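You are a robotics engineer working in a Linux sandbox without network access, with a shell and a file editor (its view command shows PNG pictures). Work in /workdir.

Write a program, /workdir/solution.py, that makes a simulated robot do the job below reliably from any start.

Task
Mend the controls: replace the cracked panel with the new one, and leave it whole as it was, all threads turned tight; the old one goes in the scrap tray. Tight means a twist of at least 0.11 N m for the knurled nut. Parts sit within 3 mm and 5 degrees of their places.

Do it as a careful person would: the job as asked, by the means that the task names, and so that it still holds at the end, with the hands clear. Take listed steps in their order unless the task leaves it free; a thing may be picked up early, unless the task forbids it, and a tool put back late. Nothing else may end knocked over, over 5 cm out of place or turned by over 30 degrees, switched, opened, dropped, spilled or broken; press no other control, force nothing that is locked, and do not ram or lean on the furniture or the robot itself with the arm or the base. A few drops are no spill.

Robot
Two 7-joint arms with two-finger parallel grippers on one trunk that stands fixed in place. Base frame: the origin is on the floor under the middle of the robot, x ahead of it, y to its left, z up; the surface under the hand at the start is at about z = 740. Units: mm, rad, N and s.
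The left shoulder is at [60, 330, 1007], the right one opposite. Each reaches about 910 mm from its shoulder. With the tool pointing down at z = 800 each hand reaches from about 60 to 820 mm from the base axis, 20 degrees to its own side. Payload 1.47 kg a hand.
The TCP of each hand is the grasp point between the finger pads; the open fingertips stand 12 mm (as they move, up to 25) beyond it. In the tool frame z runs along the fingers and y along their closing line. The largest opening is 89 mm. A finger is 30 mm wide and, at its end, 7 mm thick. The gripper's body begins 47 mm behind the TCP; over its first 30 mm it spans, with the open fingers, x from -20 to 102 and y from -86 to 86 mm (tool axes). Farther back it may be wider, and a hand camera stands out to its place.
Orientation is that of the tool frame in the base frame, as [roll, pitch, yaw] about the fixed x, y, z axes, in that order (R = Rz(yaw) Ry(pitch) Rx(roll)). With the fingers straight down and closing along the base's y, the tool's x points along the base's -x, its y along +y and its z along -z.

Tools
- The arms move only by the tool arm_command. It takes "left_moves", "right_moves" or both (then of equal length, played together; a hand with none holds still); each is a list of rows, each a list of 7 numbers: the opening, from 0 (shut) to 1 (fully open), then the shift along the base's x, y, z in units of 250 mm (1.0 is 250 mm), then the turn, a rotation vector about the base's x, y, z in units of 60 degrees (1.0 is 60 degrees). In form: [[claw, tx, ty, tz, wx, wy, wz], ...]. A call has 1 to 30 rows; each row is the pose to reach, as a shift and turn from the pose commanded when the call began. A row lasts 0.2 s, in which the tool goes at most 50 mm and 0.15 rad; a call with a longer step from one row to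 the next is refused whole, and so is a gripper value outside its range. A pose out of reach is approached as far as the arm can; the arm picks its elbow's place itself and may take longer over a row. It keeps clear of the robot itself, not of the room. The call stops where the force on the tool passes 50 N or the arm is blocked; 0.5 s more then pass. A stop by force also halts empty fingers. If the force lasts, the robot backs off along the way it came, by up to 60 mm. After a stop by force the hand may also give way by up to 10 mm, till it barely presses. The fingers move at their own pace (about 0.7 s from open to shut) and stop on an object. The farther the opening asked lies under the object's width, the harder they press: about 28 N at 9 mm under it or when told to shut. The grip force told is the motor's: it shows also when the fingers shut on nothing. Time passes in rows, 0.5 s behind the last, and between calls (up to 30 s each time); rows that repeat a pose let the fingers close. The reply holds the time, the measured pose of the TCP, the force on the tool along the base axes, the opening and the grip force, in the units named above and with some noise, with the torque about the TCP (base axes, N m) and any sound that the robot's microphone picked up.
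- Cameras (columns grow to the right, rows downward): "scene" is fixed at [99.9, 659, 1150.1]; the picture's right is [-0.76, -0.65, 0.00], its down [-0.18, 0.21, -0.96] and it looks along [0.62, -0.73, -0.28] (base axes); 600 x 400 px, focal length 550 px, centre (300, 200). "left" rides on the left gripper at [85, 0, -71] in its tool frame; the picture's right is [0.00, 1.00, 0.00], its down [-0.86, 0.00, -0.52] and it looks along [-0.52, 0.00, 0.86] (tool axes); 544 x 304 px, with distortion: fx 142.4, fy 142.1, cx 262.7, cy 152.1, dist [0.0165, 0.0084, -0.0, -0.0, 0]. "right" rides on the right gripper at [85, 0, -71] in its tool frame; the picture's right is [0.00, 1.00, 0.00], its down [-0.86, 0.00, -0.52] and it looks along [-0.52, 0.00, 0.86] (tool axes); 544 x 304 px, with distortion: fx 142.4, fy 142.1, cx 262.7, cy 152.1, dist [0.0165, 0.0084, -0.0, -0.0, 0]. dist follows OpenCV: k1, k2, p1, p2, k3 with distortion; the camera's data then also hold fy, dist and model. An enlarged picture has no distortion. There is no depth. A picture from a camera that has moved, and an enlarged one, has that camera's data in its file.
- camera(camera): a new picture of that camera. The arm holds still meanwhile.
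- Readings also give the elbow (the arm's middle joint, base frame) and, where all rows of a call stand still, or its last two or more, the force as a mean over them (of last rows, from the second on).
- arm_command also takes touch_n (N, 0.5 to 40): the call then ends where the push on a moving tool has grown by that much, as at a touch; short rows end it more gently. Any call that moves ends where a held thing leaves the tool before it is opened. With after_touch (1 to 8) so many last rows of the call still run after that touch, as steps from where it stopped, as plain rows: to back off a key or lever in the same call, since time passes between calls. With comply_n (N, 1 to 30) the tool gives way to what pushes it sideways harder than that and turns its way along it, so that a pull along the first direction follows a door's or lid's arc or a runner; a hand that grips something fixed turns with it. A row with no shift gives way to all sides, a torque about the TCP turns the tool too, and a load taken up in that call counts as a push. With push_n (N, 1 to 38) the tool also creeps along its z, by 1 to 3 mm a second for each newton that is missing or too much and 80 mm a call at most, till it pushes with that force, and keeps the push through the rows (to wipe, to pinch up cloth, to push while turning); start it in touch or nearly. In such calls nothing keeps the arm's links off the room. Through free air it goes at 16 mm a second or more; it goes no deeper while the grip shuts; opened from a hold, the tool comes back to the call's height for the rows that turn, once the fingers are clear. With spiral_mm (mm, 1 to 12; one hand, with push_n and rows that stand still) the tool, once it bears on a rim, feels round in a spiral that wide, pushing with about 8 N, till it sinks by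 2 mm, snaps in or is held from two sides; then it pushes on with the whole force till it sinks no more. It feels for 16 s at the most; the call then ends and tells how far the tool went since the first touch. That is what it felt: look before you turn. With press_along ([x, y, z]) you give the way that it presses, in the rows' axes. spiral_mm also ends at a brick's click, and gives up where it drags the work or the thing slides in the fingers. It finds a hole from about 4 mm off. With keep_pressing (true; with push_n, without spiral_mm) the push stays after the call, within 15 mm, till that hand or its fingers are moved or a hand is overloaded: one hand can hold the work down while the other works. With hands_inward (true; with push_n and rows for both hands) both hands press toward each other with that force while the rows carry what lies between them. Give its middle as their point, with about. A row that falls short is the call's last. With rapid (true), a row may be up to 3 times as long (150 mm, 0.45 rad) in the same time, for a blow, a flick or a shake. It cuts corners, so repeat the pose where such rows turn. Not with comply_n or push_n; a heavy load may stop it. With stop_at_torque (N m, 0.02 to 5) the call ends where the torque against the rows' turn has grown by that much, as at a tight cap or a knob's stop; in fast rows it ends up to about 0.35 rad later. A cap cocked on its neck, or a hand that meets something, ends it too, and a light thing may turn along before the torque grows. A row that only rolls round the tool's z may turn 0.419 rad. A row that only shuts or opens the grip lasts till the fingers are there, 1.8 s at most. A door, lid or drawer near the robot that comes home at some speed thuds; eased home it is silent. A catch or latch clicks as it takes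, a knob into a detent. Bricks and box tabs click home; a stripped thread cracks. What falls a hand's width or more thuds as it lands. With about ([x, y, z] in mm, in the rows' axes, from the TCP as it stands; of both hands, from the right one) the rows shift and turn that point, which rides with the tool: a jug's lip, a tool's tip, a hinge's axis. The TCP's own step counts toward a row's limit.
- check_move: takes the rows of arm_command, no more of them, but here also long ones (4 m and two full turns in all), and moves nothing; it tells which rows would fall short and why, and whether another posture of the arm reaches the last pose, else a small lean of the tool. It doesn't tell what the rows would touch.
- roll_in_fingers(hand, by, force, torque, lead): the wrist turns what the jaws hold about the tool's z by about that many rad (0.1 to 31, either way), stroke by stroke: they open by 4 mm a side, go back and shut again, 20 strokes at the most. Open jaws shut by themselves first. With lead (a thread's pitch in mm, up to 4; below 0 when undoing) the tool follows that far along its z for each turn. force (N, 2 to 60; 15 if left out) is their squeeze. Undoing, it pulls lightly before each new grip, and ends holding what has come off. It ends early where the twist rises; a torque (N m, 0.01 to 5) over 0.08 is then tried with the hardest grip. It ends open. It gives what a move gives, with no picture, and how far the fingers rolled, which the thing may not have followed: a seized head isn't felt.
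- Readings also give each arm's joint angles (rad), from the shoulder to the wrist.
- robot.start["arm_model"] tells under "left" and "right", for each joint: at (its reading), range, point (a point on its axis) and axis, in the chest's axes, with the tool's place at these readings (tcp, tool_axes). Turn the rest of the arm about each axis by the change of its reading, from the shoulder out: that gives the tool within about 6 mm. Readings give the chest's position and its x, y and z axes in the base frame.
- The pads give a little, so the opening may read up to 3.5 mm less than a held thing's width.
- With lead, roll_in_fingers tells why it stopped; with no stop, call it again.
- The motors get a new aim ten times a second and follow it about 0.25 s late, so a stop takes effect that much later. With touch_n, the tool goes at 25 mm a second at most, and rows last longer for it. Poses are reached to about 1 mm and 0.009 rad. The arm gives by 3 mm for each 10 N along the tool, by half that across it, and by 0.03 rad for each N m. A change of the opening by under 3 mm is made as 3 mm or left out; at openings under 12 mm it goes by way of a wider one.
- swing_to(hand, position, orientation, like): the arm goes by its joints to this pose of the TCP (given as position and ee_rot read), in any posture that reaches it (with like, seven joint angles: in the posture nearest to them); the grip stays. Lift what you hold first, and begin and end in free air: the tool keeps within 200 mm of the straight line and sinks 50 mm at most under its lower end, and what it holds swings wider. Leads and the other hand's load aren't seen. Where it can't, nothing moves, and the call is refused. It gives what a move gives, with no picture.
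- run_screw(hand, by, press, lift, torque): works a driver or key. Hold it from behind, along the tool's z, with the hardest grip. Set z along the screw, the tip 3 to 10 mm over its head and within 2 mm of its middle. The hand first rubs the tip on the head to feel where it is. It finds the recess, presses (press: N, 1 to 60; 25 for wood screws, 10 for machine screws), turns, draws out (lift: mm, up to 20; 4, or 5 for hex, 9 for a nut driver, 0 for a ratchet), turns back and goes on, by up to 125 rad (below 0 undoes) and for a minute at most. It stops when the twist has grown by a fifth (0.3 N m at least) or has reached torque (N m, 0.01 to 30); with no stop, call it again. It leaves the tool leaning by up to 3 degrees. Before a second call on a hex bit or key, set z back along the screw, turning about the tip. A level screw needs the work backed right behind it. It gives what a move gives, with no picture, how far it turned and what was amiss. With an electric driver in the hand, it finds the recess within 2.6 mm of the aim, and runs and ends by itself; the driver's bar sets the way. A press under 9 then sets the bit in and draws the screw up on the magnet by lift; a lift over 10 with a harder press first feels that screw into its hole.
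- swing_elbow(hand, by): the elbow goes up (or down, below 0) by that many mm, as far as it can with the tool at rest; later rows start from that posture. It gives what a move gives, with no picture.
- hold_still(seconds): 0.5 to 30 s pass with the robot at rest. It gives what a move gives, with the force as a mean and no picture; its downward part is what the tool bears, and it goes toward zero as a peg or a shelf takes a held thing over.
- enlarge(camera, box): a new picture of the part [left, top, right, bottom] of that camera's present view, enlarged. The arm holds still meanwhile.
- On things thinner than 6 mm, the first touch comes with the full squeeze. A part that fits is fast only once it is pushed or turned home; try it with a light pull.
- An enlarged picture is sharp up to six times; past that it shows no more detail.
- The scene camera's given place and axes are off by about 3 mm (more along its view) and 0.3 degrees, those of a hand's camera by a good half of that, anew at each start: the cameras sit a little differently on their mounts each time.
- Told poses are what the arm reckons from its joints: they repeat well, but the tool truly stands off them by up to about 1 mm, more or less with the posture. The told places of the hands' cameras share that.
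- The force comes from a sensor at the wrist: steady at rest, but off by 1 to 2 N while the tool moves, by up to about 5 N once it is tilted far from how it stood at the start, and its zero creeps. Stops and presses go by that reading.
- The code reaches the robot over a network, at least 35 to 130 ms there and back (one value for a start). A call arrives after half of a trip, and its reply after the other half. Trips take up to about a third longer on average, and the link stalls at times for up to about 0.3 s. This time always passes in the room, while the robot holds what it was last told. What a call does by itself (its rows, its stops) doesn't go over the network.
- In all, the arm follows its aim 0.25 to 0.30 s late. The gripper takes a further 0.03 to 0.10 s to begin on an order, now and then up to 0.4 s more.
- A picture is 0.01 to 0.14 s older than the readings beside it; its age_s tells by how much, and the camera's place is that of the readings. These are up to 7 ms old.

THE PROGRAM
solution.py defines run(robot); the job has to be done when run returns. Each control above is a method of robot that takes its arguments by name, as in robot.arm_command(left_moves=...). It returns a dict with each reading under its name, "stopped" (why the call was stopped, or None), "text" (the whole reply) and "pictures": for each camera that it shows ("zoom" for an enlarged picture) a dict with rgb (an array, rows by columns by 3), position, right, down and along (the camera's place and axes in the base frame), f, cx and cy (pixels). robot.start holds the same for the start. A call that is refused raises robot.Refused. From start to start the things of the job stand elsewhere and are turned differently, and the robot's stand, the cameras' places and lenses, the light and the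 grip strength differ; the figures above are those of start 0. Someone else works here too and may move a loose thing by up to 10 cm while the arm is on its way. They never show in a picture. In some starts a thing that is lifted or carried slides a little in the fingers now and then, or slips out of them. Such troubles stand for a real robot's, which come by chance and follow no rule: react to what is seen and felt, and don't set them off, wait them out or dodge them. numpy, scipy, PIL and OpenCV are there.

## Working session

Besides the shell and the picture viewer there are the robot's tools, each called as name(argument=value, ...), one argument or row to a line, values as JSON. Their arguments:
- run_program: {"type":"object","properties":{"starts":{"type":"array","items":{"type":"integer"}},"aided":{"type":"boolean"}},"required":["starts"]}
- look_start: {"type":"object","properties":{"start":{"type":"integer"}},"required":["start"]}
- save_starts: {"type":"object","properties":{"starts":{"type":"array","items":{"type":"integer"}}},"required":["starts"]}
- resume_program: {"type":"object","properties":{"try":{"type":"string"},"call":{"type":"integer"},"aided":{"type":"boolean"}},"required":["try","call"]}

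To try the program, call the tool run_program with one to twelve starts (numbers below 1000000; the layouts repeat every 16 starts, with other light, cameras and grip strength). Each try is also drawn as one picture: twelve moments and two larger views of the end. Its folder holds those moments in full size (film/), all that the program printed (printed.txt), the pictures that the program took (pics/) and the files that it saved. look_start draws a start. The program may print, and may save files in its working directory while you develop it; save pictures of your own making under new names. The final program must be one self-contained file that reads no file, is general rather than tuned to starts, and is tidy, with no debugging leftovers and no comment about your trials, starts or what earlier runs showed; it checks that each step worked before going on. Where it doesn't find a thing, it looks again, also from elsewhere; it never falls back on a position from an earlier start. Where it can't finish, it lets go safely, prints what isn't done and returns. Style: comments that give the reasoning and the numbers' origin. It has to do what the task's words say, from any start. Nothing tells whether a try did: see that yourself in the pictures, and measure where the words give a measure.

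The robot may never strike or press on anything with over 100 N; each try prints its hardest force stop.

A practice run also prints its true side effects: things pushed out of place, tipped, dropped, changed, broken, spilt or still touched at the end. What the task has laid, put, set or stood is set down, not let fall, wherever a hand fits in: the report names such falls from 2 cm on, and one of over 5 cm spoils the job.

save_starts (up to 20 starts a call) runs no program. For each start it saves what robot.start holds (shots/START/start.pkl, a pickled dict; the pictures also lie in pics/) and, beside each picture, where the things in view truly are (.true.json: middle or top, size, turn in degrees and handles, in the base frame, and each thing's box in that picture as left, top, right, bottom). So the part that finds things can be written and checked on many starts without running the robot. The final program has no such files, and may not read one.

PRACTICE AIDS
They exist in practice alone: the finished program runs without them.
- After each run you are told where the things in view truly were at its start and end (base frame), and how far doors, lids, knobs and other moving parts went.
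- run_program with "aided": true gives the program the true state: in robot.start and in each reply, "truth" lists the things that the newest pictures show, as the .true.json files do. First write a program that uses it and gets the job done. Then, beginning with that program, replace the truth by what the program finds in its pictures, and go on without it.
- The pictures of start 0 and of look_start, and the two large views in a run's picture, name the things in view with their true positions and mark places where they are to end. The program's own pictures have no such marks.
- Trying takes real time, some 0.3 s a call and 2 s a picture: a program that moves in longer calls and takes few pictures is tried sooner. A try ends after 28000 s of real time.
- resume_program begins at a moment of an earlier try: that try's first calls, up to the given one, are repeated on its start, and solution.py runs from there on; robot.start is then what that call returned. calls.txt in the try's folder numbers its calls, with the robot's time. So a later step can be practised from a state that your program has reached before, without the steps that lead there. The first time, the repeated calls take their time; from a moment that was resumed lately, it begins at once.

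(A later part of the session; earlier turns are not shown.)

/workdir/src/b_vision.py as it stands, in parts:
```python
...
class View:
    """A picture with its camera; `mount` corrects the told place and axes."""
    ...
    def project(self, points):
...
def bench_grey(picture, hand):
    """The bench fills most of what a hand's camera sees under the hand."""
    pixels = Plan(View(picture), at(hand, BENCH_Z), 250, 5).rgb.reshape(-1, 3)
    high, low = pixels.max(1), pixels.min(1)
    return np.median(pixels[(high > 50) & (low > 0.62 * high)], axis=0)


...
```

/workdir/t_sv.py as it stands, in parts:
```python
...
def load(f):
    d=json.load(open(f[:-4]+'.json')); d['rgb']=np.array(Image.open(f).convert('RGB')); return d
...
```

```bash
cd /workdir && cat src/b_vision.py && cat vis0.py && cat t_sv.py
```

```text
# ---- Pictures -----------------------------------------------------------------
class View:
    """A picture with its camera; `mount` corrects the told place and axes."""

    def __init__(self, picture, mount=np.zeros(6), grey=np.ones(3)):
        self.picture = picture
        told = np.array([picture["right"], picture["down"], picture["along"]], float)
        self.eye = np.array(picture["position"], float) + mount[:3] @ told
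        self.axes = Rotation.from_rotvec(mount[3:]).as_matrix() @ told
        self.grey = np.asarray(grey, np.float32)

    def rgb(self):
        """Colours relative to the bench's grey, which takes out light and cast."""
        return self.picture["rgb"].astype(np.float32) / self.grey

    def project(self, points):
        lens = self.picture
        local = (np.asarray(points, float) - self.eye) @ self.axes.T
        xy = local[..., :2] / np.maximum(local[..., 2:], 1.0)
        if lens.get("dist") is not None:
            r2 = (xy ** 2).sum(-1, keepdims=True)
            xy = xy * (1 + lens["dist"][0] * r2 + lens["dist"][1] * r2 ** 2)
        return xy * [lens["f"], lens.get("fy", lens["f"])] + [lens["cx"] - 0.5, lens["cy"] - 0.5]

    def pixel_size(self, point):
        return float((np.asarray(point) - self.eye) @ self.axes[2]) / self.picture["f"]

    def sample(self, image, points):
        """Values of the image where a 2-D array of points shows; 0 outside of it."""
        uv = np.clip(self.project(points), -9.0, 9000.0).astype(np.float32)
        return cv2.remap(image, uv[..., 0], uv[..., 1], cv2.INTER_LINEAR)


class Plan:
    """A view redrawn to scale from above, true for what lies at the centre's height."""

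    def __init__(self, view, centre, half, scale):
        steps = np.arange(-round(half / scale), round(half / scale) + 1) * scale
        x, y = np.meshgrid(centre[0] + steps, centre[1] + steps)
        self.points = np.dstack([x, y, np.full_like(x, centre[2])])
        self.scale = scale
        self.rgb = view.sample(view.rgb(), self.points)
        r, g, b = np.moveaxis(self.rgb + 0.02, 2, 0)
        self.bright = self.rgb.mean(2)
        lit = self.bright > 0.35
        neutral = (abs(np.log(r / g)) < 0.17) & (abs(np.log(b / g)) < 0.17)
        # The limits lie about halfway between the colours of the things.
        self.teal = lit & (g > 1.45 * r) & (b > 1.3 * r)
        self.tan = lit & (g > 1.3 * b) & (r > g) & (r < 1.5 * g)
        self.orange = lit & (r > 1.55 * g) & (g > 1.6 * b)
        self.red = lit & (r > 1.7 * g) & (g < 1.4 * b)
        self.white = neutral & (self.bright > 1.38)
        self.bench = neutral & (self.bright > 0.55) & ~self.white

    def round_kernel(self, diameter):
        size = 2 * int(diameter / self.scale / 2) + 1
        return cv2.getStructuringElement(cv2.MORPH_ELLIPSE, (size, size))

    def bars(self, mask, bridge, length, width, slack):
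        """Patches of about that size, with gaps up to `bridge` closed:
        (middle, direction, patch) of each, the best fitting first."""
        closed = cv2.morphologyEx(mask.astype(np.uint8), cv2.MORPH_CLOSE, self.round_kernel(bridge))
        count, labels = cv2.connectedComponents(closed)
        found = []
        for label in range(1, count):
            patch = labels == label
            if patch.sum() * self.scale ** 2 < 0.3 * length * width:
                continue
            corners = self.points[patch][:, :2].astype(np.float32)
            middle, sides, degrees = cv2.minAreaRect(corners)
            misfit = max(abs(max(sides) - length), abs(min(sides) - width))
            if misfit < slack:
                direction = np.radians(degrees + (90 if sides[1] > sides[0] else 0))
                found.append((misfit, at(middle, self.points[0, 0, 2]), direction, patch))
        return [item[1:] for item in sorted(found, key=lambda item: item[0])]

    def share_around(self, patch, mask):
        ring = cv2.dilate(patch.astype(np.uint8), self.round_kernel(24)).astype(bool) & ~patch
        return mask[ring].mean()


def bench_grey(picture, hand):
    """The bench fills most of what a hand's camera sees under the hand."""
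    pixels = Plan(View(picture), at(hand, BENCH_Z), 250, 5).rgb.reshape(-1, 3)
    high, low = pixels.max(1), pixels.min(1)
    return np.median(pixels[(high > 50) & (low > 0.62 * high)], axis=0)


def circle(radius, height, sign=0, middle=0.0, spread=np.pi, count=48):
    """An arc of an upright round part's outline, as rows of point, tangent, outward
    direction and sign (+1: brighter inside, -1: darker inside, 0: either)."""
    angles = middle + spread * np.linspace(-1, 1, count, endpoint=False) + spread / count
    outward = np.array([heading(angle) for angle in angles])
    return np.c_[outward * radius + UP * height, np.cross(UP, outward), outward, np.full(count, sign)]


def flanks(radius, low, high, toward_eye, sign=0, count=10):
    """The two straight edges that an upright cylinder shows; rows as in circle()."""
    sides = [heading(toward_eye + np.pi / 2), heading(toward_eye - np.pi / 2)]
    return np.array([[*(side * radius + UP * height), *UP, *side, sign]
                     for side in sides for height in np.linspace(low, high, count)])


def match(view, image, outline, guess, span, rise=0.0, blur=0.3, knee=0.25):
    """Slide an outline over the image, up to `span` sideways and `rise` in height.

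    Returns the place where most of it lies on edges, and that share (0 to 1).
    Edge strength saturates above `knee` per mm, so that glints don't outvote shape.
    """
    size = view.pixel_size(guess)
    smooth = cv2.GaussianBlur(image, (0, 0), max(0.7, blur / size))
    slope = np.dstack(np.gradient(smooth)[::-1]) / size
    points, tangents, outward, signs = outline[:, :3], outline[:, 3:6], outline[:, 6:9], outline[:, 9]
    uv = view.project(guess + points)
    normals = (view.project(guess + points + 0.1 * tangents) - uv)[:, ::-1] * [1, -1]
    normals /= np.linalg.norm(normals, axis=1, keepdims=True)
    normals *= np.sign(((view.project(guess + points + 0.1 * outward) - uv) * normals).sum(1))[:, None]
    # Height is searched along the line of sight, where only the size changes.
    sight = (guess + points.mean(0) - view.eye)
    sight /= sight[2]
    best = np.array(guess, float)
    for reach, depth, step in ((span, rise, 0.35), (0.5, min(rise, 1.5), 0.1), (0.12, min(rise, 0.5), 0.03)):
        across = np.arange(-int(reach / step), int(reach / step) + 1) * step
        heights = np.arange(-int(depth / step / 5), int(depth / step / 5) + 1) * step * 5
        grid = np.stack(np.meshgrid(across, across, [0.0]), -1).reshape(-1, 3)
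        trials = []
        for places in (best + grid + sight * height for height in heights):
            edge = -(view.sample(slope, places[:, None] + points) * normals).sum(-1)
            edge = np.where(signs == 0, abs(edge), signs * edge)
            scores = (edge / (abs(edge) + knee)).mean(1)
            trials.append((scores.max(), places[scores.argmax()]))
        score, best = max(trials, key=lambda trial: trial[0])
    return best, float(score)


def find_knob(view, foot, span, rise=0.0):
    return match(view, view.rgb().mean(2), circle(KNOB_DISC_R, KNOB_H, +1), foot, span, rise)


def find_old_panel(view, around, bench):
    """The tan panel on the teal body: its middle and the direction of the switch."""
    plan = Plan(view, at(around, bench + BODY_H + PANEL_H), 450, 2.0)
    for middle, direction, patch in plan.bars(plan.tan, 26, PANEL_L, PANEL_W, 25):
        near = cv2.dilate(patch.astype(np.uint8), plan.round_kernel(40)).astype(bool)
        tip = plan.points[near & plan.orange]
        if plan.share_around(patch, plan.teal) > 0.4 and len(tip) >= 5:
            if (np.median(tip, axis=0) - middle) @ heading(direction) < 0:
                direction += np.pi
            return middle, direction
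    return None


def find_tray(view, around, bench, half=450):
    plan = Plan(view, at(around, bench + TRAY_H), half, 2.0)
    for middle, direction, _ in plan.bars(plan.red, 12, TRAY_L, TRAY_W, 22):
        return middle, direction
    return None


def find_white_panel(view, around, half=450):
    """Rough middle and direction (either way round); `around` gives its top's height."""
    plan = Plan(view, around, half, 2.0)
    for middle, direction, _ in plan.bars(plan.white, 14, PANEL_L, PANEL_W, 22):
        return middle, direction
    return None

import numpy as np, cv2, json, glob
from PIL import Image
from scipy.optimize import least_squares
from scipy.spatial.transform import Rotation as Rot
np.set_printoptions(precision=2,suppress=True,linewidth=200)
def load(f):
    d=json.load(open(f[:-4]+'.json')); d['rgb']=np.array(Image.open(f).convert('RGB')); return d
class View:
    def __init__(s,pic,mount=np.zeros(6)):
        s.pic=pic
        A=np.array([pic['right'],pic['down'],pic['along']],float)
        s.eye=np.array(pic['position'],float)+A.T@mount[:3]
        s.axes=Rot.from_rotvec(mount[3:]).as_matrix()@A
    def project(s,P):
        p=s.pic; q=(np.asarray(P,float)-s.eye)@s.axes.T
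        x=q[...,0]/q[...,2]; y=q[...,1]/q[...,2]
        if 'dist' in p:
            r2=x*x+y*y; k=1+p['dist'][0]*r2+p['dist'][1]*r2*r2; x=x*k; y=y*k
        return np.stack([p['cx']+p['f']*x-0.5,p['cy']+p.get('fy',p['f'])*y-0.5],-1)
    def ortho(s,c,half,res):
        n=int(round(half/res)); t=np.arange(-n,n+1)*res
        X,Y=np.meshgrid(c[0]+t,c[1]+t); uv=s.project(np.stack([X,Y,np.full_like(X,c[2])],-1)).astype(np.float32)
        return cv2.remap(s.pic['rgb'],uv[...,0],uv[...,1],cv2.INTER_LINEAR,borderMode=cv2.BORDER_CONSTANT)
def disc(v,c,r,search=5,res=0.15):
    im=v.ortho(c,r+search+3,res); g=cv2.GaussianBlur(im.astype(np.float32).mean(2),(0,0),1.2)
    gx=cv2.Sobel(g,cv2.CV_32F,1,0); gy=cv2.Sobel(g,cv2.CV_32F,0,1); m=np.hypot(gx,gy); w=1/(m+20)
    k=int((r+1)/res); X,Y=np.meshgrid(np.arange(-k,k+1),np.arange(-k,k+1)); D=np.hypot(X,Y)+1e-9
    ring=np.exp(-.5*((D*res-r)/.4)**2); ring/=ring.sum()
    sc=-(cv2.filter2D(gx*w,-1,ring*X/D)+cv2.filter2D(gy*w,-1,ring*Y/D))
    j,i=np.unravel_index(sc.argmax(),sc.shape); cx,cy,rr=float(i),float(j),r/res
    a=np.linspace(0,2*np.pi,72,endpoint=False)
    for it in range(2):
        t=rr+np.arange(-8,8.01,.25)
        pr=cv2.remap(g,(cx+np.outer(np.cos(a),t)).astype(np.float32),(cy+np.outer(np.sin(a),t)).astype(np.float32),cv2.INTER_CUBIC)
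        d=np.maximum(-np.gradient(pr,axis=1),0)**3; e=(d*t).sum(1)/(d.sum(1)+1e-9)
        px=cx+e*np.cos(a); py=cy+e*np.sin(a)
        o=least_squares(lambda q:np.hypot(px-q[0],py-q[1])-q[2],[cx,cy,rr],loss='cauchy',f_scale=1); cx,cy,rr=o.x
    n=im.shape[0]//2
    return np.array([c[0]+(cx-n)*res,c[1]+(cy-n)*res,c[2]]),rr*res,sc.max(),np.median(abs(o.fun))*res
if __name__=='__main__':
  for s in [1,4,5,6,9,12,14,15]:
    T=json.load(open(f'shots/{s}/pics/000_left.true.json'))['things']+json.load(open(f'shots/{s}/pics/000_scene.true.json'))['things']
    K=np.array(sorted({tuple(t['centre']) for t in T if t['name']=='black knob'},key=lambda c:c[1]))+[0,0,9]
    fs=sorted(glob.glob(f'runs/011_start{s}/pics/*zoom.png'))[1:7]
    obs=[]; rs=[]
    for f in fs:
        p=load(f); v=View(p)
        for k in range(2):
            c,r,sc,e=disc(v,K[k],7.5); obs.append((p,k,v.project(c))); rs.append((r,sc,e))
    def res(x):
        out=[(View(p,x[:6]).project(x[6+3*k:9+3*k])-uv)*np.linalg.norm(K[k]-p['position'])/p['f'] for p,k,uv in obs]
        return np.r_[np.concatenate(out)/0.15,x[:3]/1.7,x[3:6]/0.003]
    o=least_squares(res,np.r_[np.zeros(6),K.ravel()],x_scale=np.r_[1,1,1,.002,.002,.002,np.ones(6)])
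    x=o.x; P=x[6:].reshape(2,3)
    rr=[disc(View(p,x[:6]),P[k],7.5)[1] for p,k,uv in obs]
    print(s,'t',x[:3],'w',x[3:6]*1000,'dP',(P-K).ravel(),'sep',round(np.linalg.norm(P[0]-P[1]),2),'rms',round(np.sqrt(np.mean((o.fun[:-6]*.15)**2)),3),'r',np.mean(rr).round(2),np.std(rr).round(2),'minsc',np.min(np.array(rs)[:,1]).round(2))
import json,glob,pickle
from PIL import Image
exec(open('src/a_head.py').read()+open('src/b_vision.py').read())
np.set_printoptions(precision=2,suppress=True,linewidth=200)
def load(f):
    d=json.load(open(f[:-4]+'.json')); d['rgb']=np.array(Image.open(f).convert('RGB')); return d
if __name__=='__main__':
  for s in [1,4,5,6,9,12,14,15]:
    st=pickle.load(open(f'shots/{s}/start.pkl','rb'))
    g=bench_grey(st['pictures']['left'],st['left_position'])
    f=sorted(glob.glob(f'runs/011_start{s}/pics/*_left.png'))[1]
    v=View(load(f),grey=g); T={t['name']:t for c in ['scene','left','right'] for t in json.load(open(f'shots/{s}/pics/000_{c}.true.json'))['things'] if 'centre' in t}
    def e(r,n): return None if r is None else (r[0][:2]-T[n]['centre'][:2],round(float(np.degrees(r[1])%360),1))
    print(s,g,'old',e(find_old_panel(v,[550,50],740),'cracked panel'),'tray',e(find_tray(v,[550,0],740),'scrap tray'),'new',e(find_white_panel(v,[550,0,758]),'new panel'),T['new panel']['yaw'])
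    K=np.array(sorted({tuple(t['centre']) for c in ['scene','left'] for t in json.load(open(f'shots/{s}/pics/000_{c}.true.json'))['things'] if t['name']=='black knob'},key=lambda c:c[1]))-[0,0,9]
    v=View(load(sorted(glob.glob(f'runs/011_start{s}/pics/*zoom.png'))[2]),grey=g)
    print('    ',[(find_knob(v,k,8,r)[0]-k,round(find_knob(v,k,8,r)[1],2)) for k in K for r in (0,6)])
    fs=sorted(glob.glob(f'runs/011_start{s}/pics/*zoom.png')); v=View(load(fs[-1]),grey=g)
    n=np.array(T['new panel']['centre'])+[0,0,4]; a=np.radians(T['new panel']['yaw'])+np.pi
    H=[match(v,v.rgb().mean(2),circle(4.5,0,-1),n+heading(a)*h,6) for h in HOLES]
    print('     holes',[round(float((h[0]-n)@heading(a)),1) for h in H],[round(h[1],2) for h in H],[round(match(v,v.rgb().mean(2),circle(r,0,-1),H[1][0],1)[1],2) for r in (4,4.25,4.5,4.75,5)])
```

```bash
cd /workdir && cat devlib.py && cat exp.py && cat mont.py; nproc; free -g
```

```text
import numpy as np
from scipy.spatial.transform import Rotation as Rot
np.set_printoptions(precision=2,suppress=True,linewidth=200)
R0=np.diag([-1.,1.,-1.])
def Rz(a): return Rot.from_rotvec([0,0,a]).as_matrix()
def down(deg): return Rz(np.radians(deg))@R0
class Arm:
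    def __init__(s,robot,side):
        s.robot=robot; s.side=side; s.take(robot.start); s.g=min(1,s.gap/88.8) ; s.sync()
    def take(s,r):
        s.r=r; k=s.side
        if k+'_position' in r:
            s.p=np.array(r[k+'_position'],float); s.R=Rot.from_euler('xyz',r[k+'_ee_rot']).as_matrix()
            s.f=np.array(r[k+'_force']); s.t=np.array(r[k+'_ft_torque']); s.gap=r[k+'_finger_gap']; s.gf=r[k+'_grasp_force']; s.q=r[k+'_joint angles']
        return r
    def sync(s): s.cp=s.p.copy(); s.cR=s.R.copy()
    def yaw(s): 
        M=s.R@R0.T; return np.degrees(np.arctan2(M[1,0],M[0,0]))
    def show(s,tag):
        extra=[l for l in s.r['text'].split('\n') if not l.startswith(('left_','right_','chest','clock','left joints','right joints'))]
        print(f"{tag:14s} t={s.r.get('clock')} p={s.p} cmd={s.cp} yaw={s.yaw():.1f} tilt={s.R[:2,2]*1000} f={s.f} tq={s.t} gap={s.gap} gf={s.gf} q7={s.q[6]} stop={(s.r['stopped'] or '')[:90]} {[e for e in extra if not e.startswith('stopped')]}")
    def rows(s,rows,tag='',**kw):
        r=s.take(s.robot.arm_command(**{s.side+'_moves':[[float(v) for v in x] for x in rows]},**kw))
        if r['stopped'] or 'push_n' in kw or 'comply_n' in kw: s.sync()
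        else:
            s.cp=s.cp+np.array(rows[-1][1:4])*250; s.cR=Rot.from_rotvec(np.array(rows[-1][4:])*np.pi/3).as_matrix()@s.cR
        s.g=rows[-1][0]
        if tag: s.show(tag)
        return r
    def go(s,p=None,R=None,g=None,step=40,hold=0,tag='',**kw):
        p=s.cp if p is None else np.array(p,float); R=s.cR if R is None else R; g=s.g if g is None else g
        while True:
            d=p-s.cp; w=Rot.from_matrix(R@s.cR.T).as_rotvec()
            n=max(1,int(np.ceil(max(np.linalg.norm(d)/step,np.linalg.norm(w)/0.14))))
            m=min(n,30-hold)
            rows=[[g,*(d*(i+1)/n/250),*(w*(i+1)/n/(np.pi/3))] for i in range(m)]
            rows+=[rows[-1]]*hold
            r=s.rows(rows,tag if m==n else '',**kw)
            if m==n or r['stopped']:
                if m!=n and tag: s.show(tag)
                return r
    def by(s,d,**kw): return s.go(s.cp+np.array(d,float),**kw)
    def grip(s,mm,tag='grip',n=3): return s.rows([[max(0,min(1,mm/88.8)),0,0,0,0,0,0]]*n,tag)
    def still(s,t=0.6,tag='still'):
        r=s.take(s.robot.hold_still(seconds=t)); s.show(tag); return r
    def zoom(s,box): return s.robot.enlarge(camera=s.side,box=box)
    def roll(s,**kw):
        r=s.take(s.robot.roll_in_fingers(hand=s.side,**kw)); s.sync(); s.g=0 if s.gf>5 else s.gap/88.8; s.show('roll'); return r
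def truth(r,names=None):
    for t in r.get('truth',[]):
        if 'centre' in t and (names is None or any(n in t['name'] for n in names)): print('     ',t['name'],t['centre'],t['yaw'],t['tilt'])
def box(L,pts,pad):
    c=L.robot.start['pictures'][L.side]
    R=L.R; o=L.p+R@np.array([85,0,-71.])
    ax=np.array([[0,1,0],[-.856,0,-.517],[-.517,0,.856]])@R.T
    q=(np.array(pts)-o)@ax.T; u=c['cx']+c['f']*q[:,0]/q[:,2]; v=c['cy']+c['f']*q[:,1]/q[:,2]; m=c['f']*pad/q[:,2]
    return [int(max(0,(u-m).min())),int(max(0,(v-m).min())),int(min(544,(u+m).max())),int(min(304,(v+m).max()))]
def run(robot):
    L=Arm(robot,'left'); Rt=Arm(robot,'right')
    Rt.go([300,-500,1050],down(-20),tag='park')
    L.go([540,30,1000],down(0),tag='survey')
    r=robot.camera(camera='left')
    T=r['truth']
    L.zoom([60,30,330,200])
    kn=sorted([t['centre'] for t in T if t['name']=='black knob'],key=lambda c:c[1]); 
    K=np.array(kn,float)+[0,0,9]; c=K.mean(0)
    for yaw,z in [(8,920),(8,850),(98,850),(188,850),(188,920),(278,850)]:
        L.go([c[0],c[1],z],down(yaw),hold=2,tag='view')
        L.zoom(box(L,K,20))
    L.go([c[0],c[1],950],down(180))
    n=[t['centre'] for t in T if t['name']=='new panel'][0]
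    L.go([n[0]-60,n[1]+20,900],down(170),tag='new')
    L.zoom(box(L,[n],100))
    robot.camera(camera='left')
import sys
from PIL import Image, ImageDraw
out=sys.argv[1]; n=int(sys.argv[2]); fs=sys.argv[3:]
ims=[Image.open(f).convert('RGB') for f in fs]
w=max(i.width for i in ims); h=max(i.height for i in ims)
M=Image.new('RGB',(w*n,h*((len(ims)+n-1)//n)))
for k,i in enumerate(ims):
    ImageDraw.Draw(i).text((2,2),fs[k].split('/')[-1],fill=(255,255,0))
    M.paste(i,((k%n)*w,(k//n)*h))
M.save(out)
2
               total        used        free      shared  buff/cache   available
Mem:               3           0           3           0           0           3
Swap:              0           0           0
```

```bash
cd /workdir && ls runs/004_start0/pics runs/005_start0/pics runs/006_start0/pics runs/007_start0/pics runs/011_start9/pics | grep -v json; python mont.py tmp/m1.png 3 $(ls runs/004_start0/pics/*zoom.png runs/005_start0/pics/*zoom.png runs/006_start0/pics/*zoom.png runs/007_start0/pics/*zoom.png | head -15)
```

```text
runs/004_start0/pics:
079_zoom.png
085_zoom.png
092_zoom.png
096_zoom.png
099_zoom.png
100_zoom.png

runs/005_start0/pics:
101_zoom.png
104_zoom.png
105_zoom.png
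108_zoom.png
109_zoom.png
112_zoom.png
113_zoom.png
121_zoom.png
122_zoom.png

runs/006_start0/pics:
115_zoom.png
122_zoom.png
127_zoom.png
128_zoom.png

runs/007_start0/pics:
130_zoom.png
135_zoom.png
138_zoom.png
155_zoom.png
156_zoom.png

runs/011_start9/pics:
000_left.png
000_right.png
000_scene.png
004_left.png
005_zoom.png
007_zoom.png
009_zoom.png
012_zoom.png
014_zoom.png
016_zoom.png
019_zoom.png
022_zoom.png
023_left.png
```

View /workdir/tmp/m1.png

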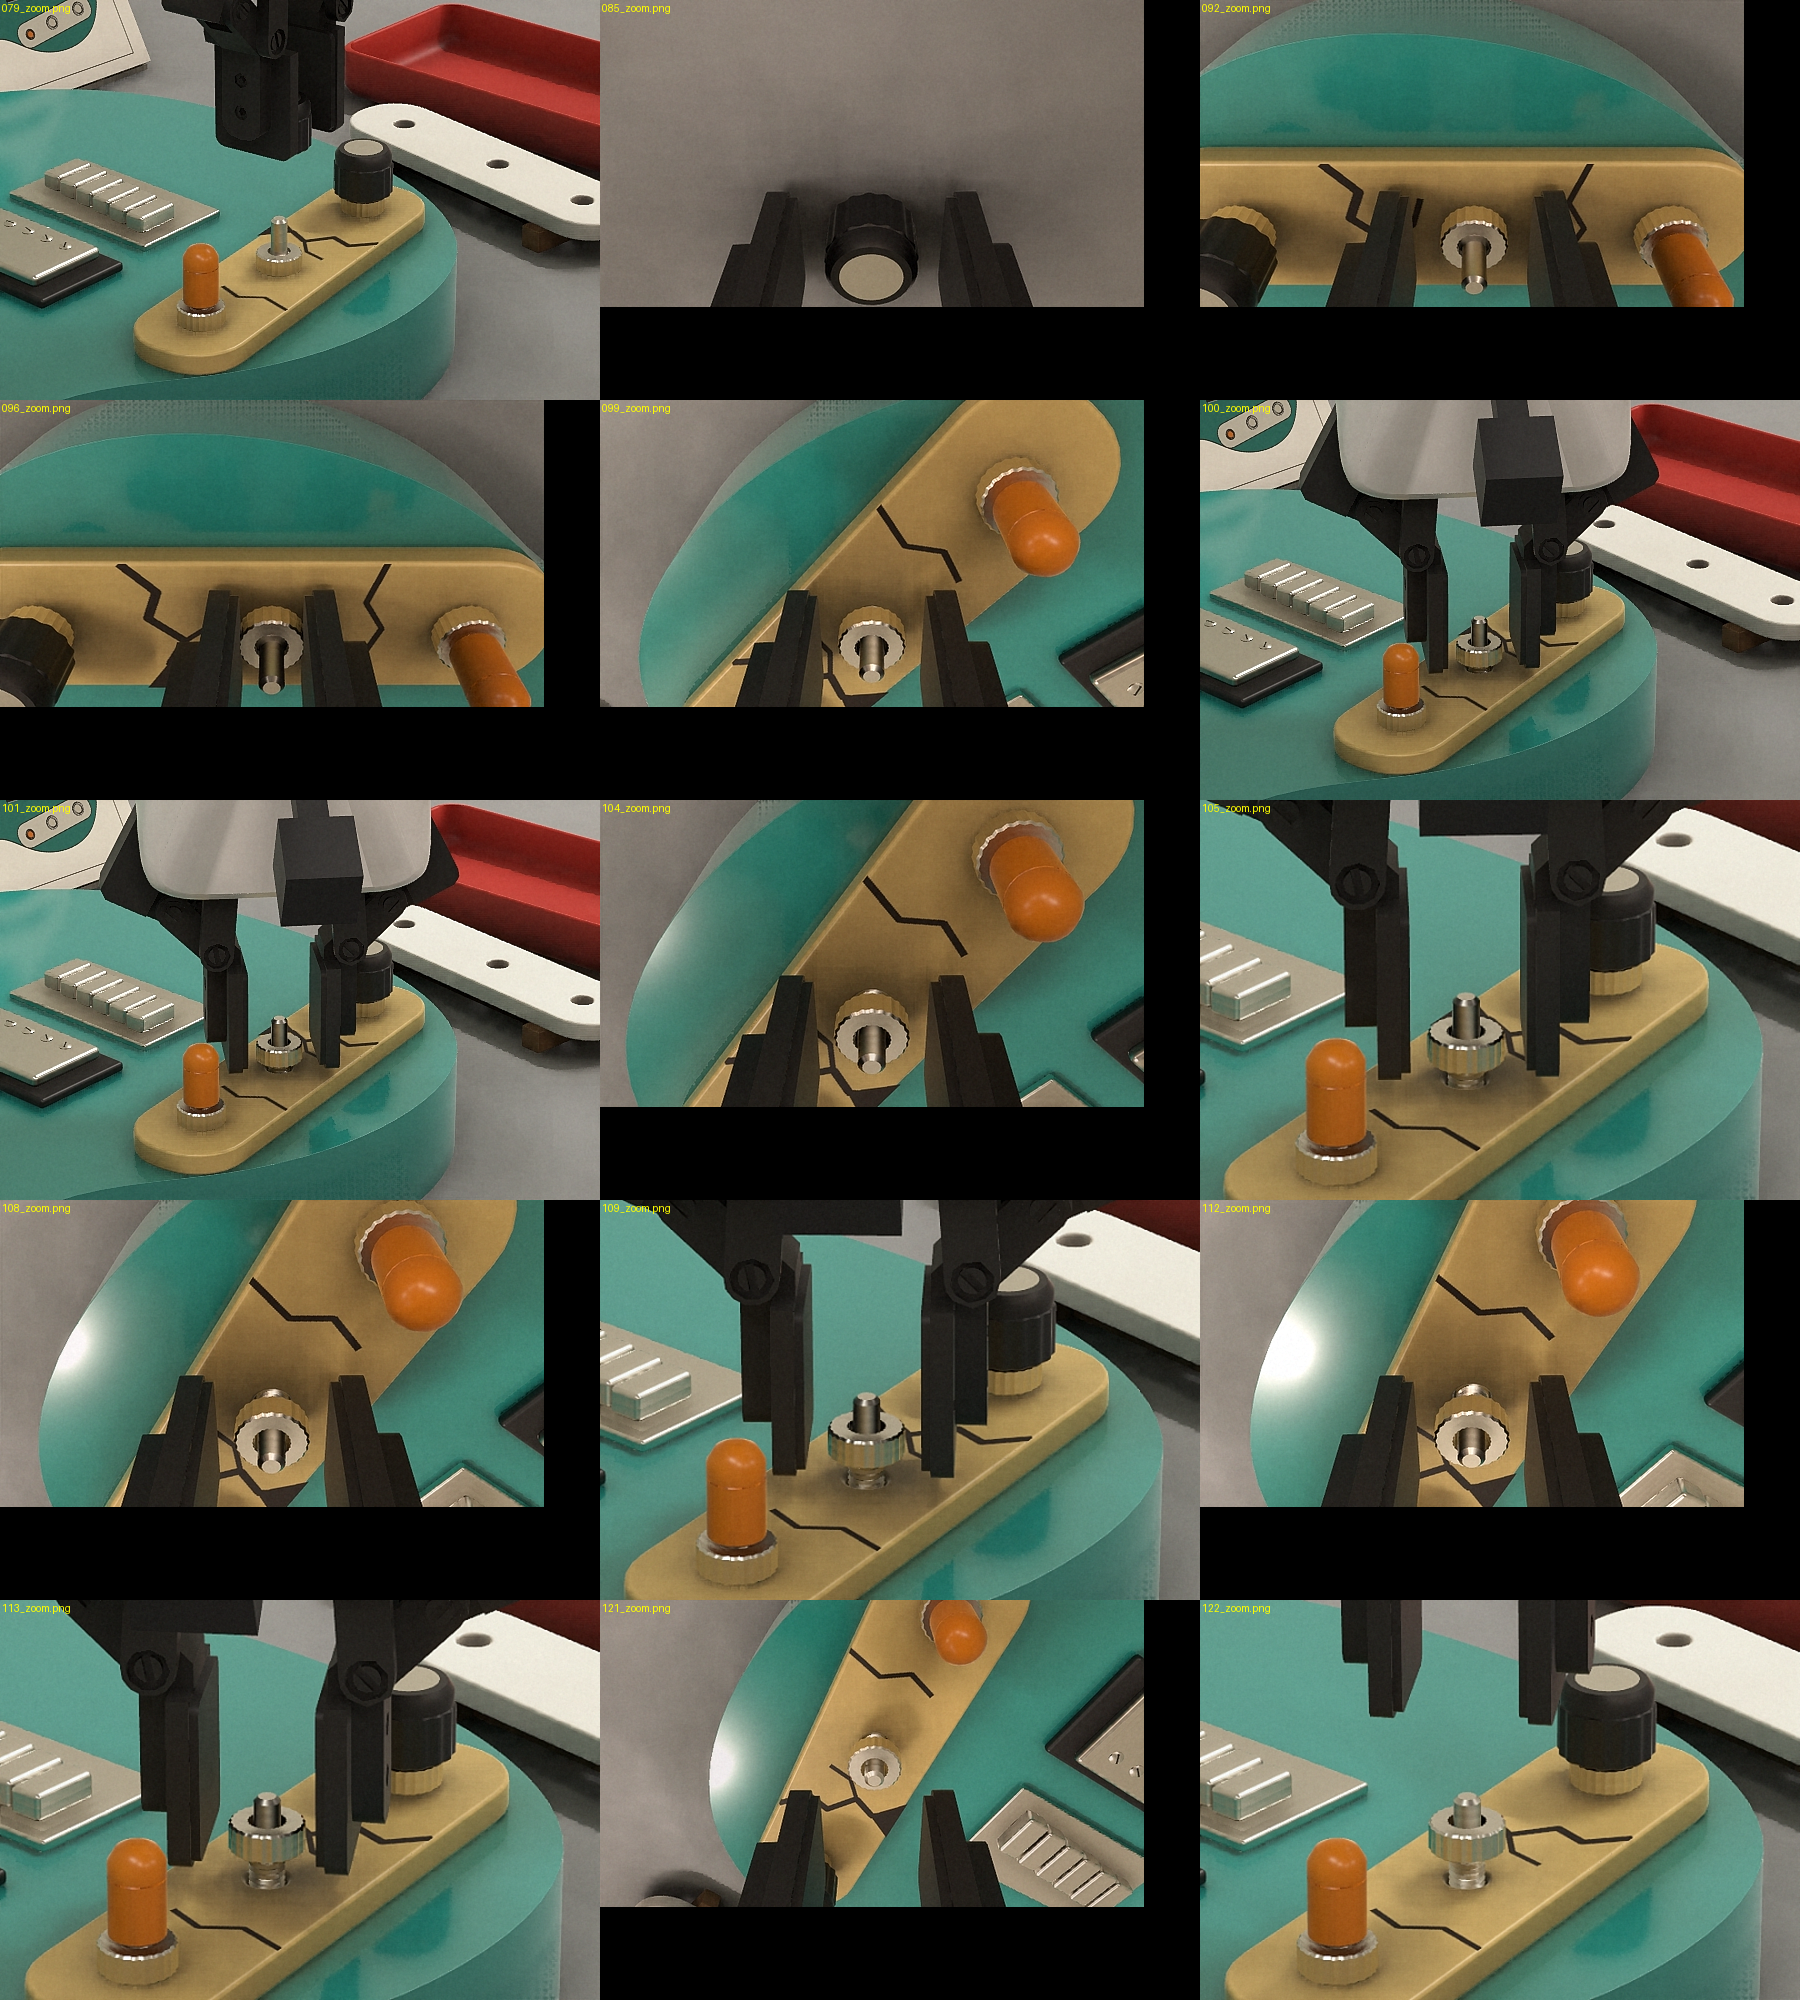

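View /workdir/start0/pics/000_scene.png

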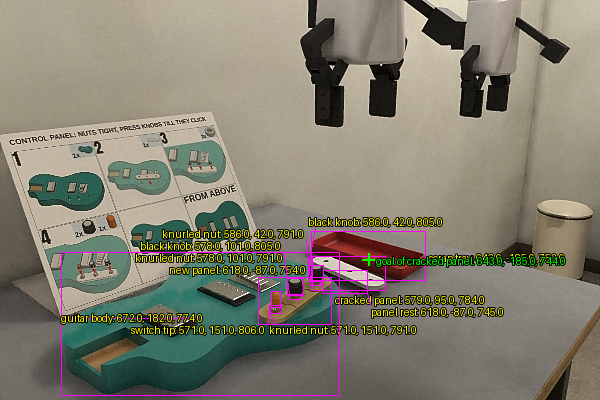

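```bash
cd /workdir && python mont.py tmp/m1.png 2 runs/011_start9/pics/004_left.png runs/011_start9/pics/022_zoom.png runs/011_start15/pics/004_left.png $(ls runs/011_start15/pics/*zoom.png | tail -1) runs/011_start4/pics/004_left.png $(ls runs/011_start4/pics/*zoom.png | tail -1); cat t_col.py; cat runs/011_start9/pics/022_zoom.json; ls runs/011_start9
```

```text
from vis0 import *
ims=[]
for s in [1,4,5,6,9,12,14,15]:
    f=sorted(glob.glob(f'runs/011_start{s}/pics/*_left.png'))[1]
    v=View(load(f)); T={t['name']:t for c in ['scene','left','right'] for t in json.load(open(f'shots/{s}/pics/000_{c}.true.json'))['things'] if 'centre' in t}
    def col(p): 
        u=v.project(p); return v.pic['rgb'][int(round(u[1])),int(round(u[0]))].astype(float)
    o=v.ortho(np.array([500,50,740.]),330,2.5); tab=np.median(o.reshape(-1,3),0)
    c=np.array(T['cracked panel']['centre']); n=np.array(T['new panel']['centre']); a=np.radians(T['new panel']['yaw'])
    g=o[:, :110].reshape(-1,3)/tab
    print(s,'tab',tab,'tan',col(c+[-4,30,4]+np.array([-10,8,0]))/tab,'teal',col(c+[45,-70,-4])/tab,'white',col(n+[25*np.cos(a),25*np.sin(a),4])/tab,'red',col(T['scrap tray']['centre'])/tab,'tab range',np.percentile(g.mean(1),[1,99]))
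    ims.append(o)
Image.fromarray(np.vstack([np.hstack(ims[:4]),np.hstack(ims[4:])])).save('tmp/a.png')
{"position": [720.7, -74.5, 971.7], "right": [-0.1671, -0.986, -0.0008], "down": [-0.8457, 0.1429, 0.5142], "along": [-0.5068, 0.0866, -0.8576], "f": 311.8, "cx": 257.2, "cy": 296.5, "age_s": 0.027}calls.txt
film
film.png
pics
printed.txt
solution.py
```

View /workdir/tmp/m1.png

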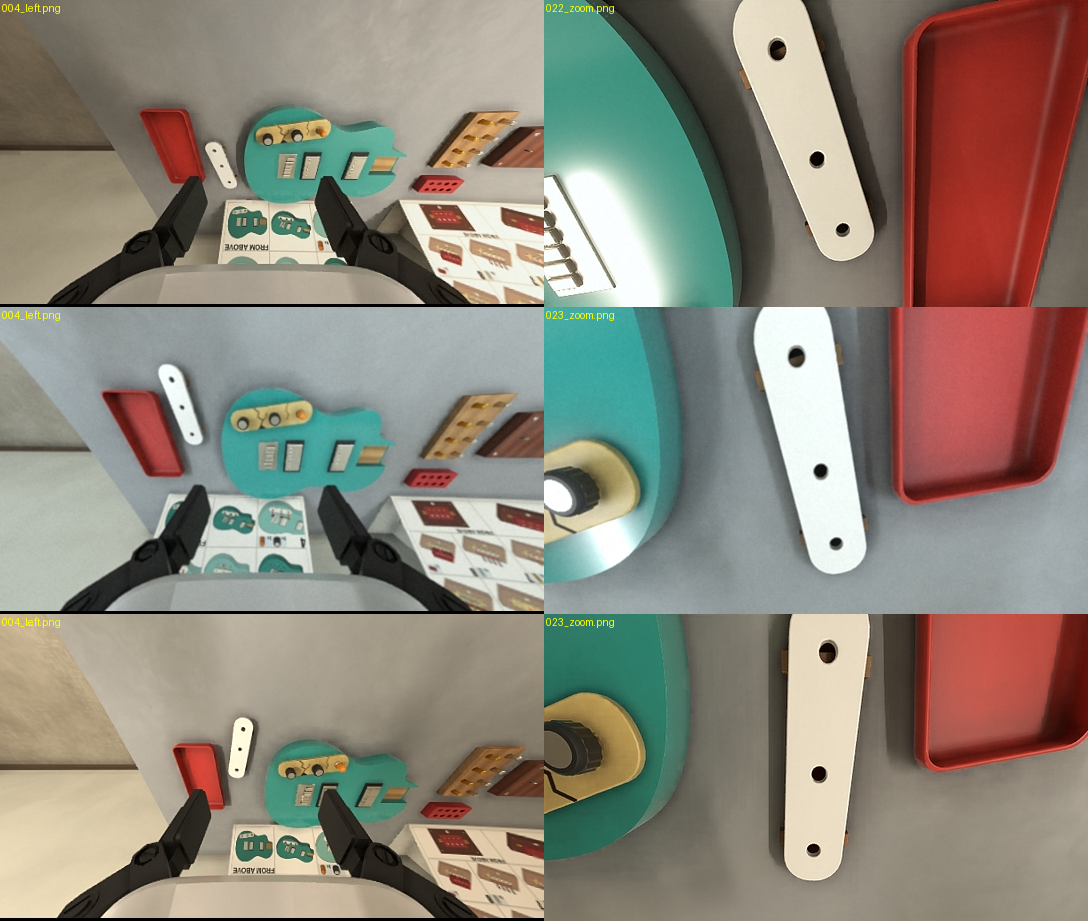

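```bash
cd /workdir && cat > t_ex.py <<'E'
from t_sv import *
for s in [1,4,5,6,9,12,14,15]:
    T={t['name']:t for c in ['scene','left','right'] for t in json.load(open(f'shots/{s}/pics/000_{c}.true.json'))['things'] if 'centre' in t}
    n=np.array(T['new panel']['centre']); a=np.radians(T['new panel']['yaw']); P=n+[25*np.cos(a),25*np.sin(a),4]
    st=pickle.load(open(f'shots/{s}/start.pkl','rb'))
    out=[]
    for f in sorted(glob.glob(f'runs/011_start{s}/pics/*_left.png'))+sorted(glob.glob(f'runs/011_start{s}/pics/*_zoom.png'))[-1:]:
        p=load(f); v=View(p); u=v.project(P)
        w=p['rgb'][int(round(u[1])),int(round(u[0]))].mean() if 0<u[0]<543 and 0<u[1]<303 else 0
        out.append(f"{w:.0f}/{bench_grey(p,p['position']).mean():.0f}/{p['rgb'].mean():.0f}")
    print(s,out)
E
python t_ex.py
```

```text
1 ['204/116/121', '225/138/136', '225/141/113', '207/121/107']
4 ['228/113/122', '241/155/143', '230/143/112', '216/132/118']
5 ['34/134/127', '209/134/121', '207/125/101', '205/122/109']
6 ['213/129/129', '219/135/130', '222/147/119', '203/126/119']
9 ['17/159/143', '216/137/133', '213/129/109', '213/127/113']
12 ['230/136/132', '210/129/120', '223/138/110', '220/132/118']
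14 ['198/134/130', '219/132/129', '223/136/114', '218/128/118']
15 ['254/177/169', '242/153/146', '255/165/135', '248/155/140']
```

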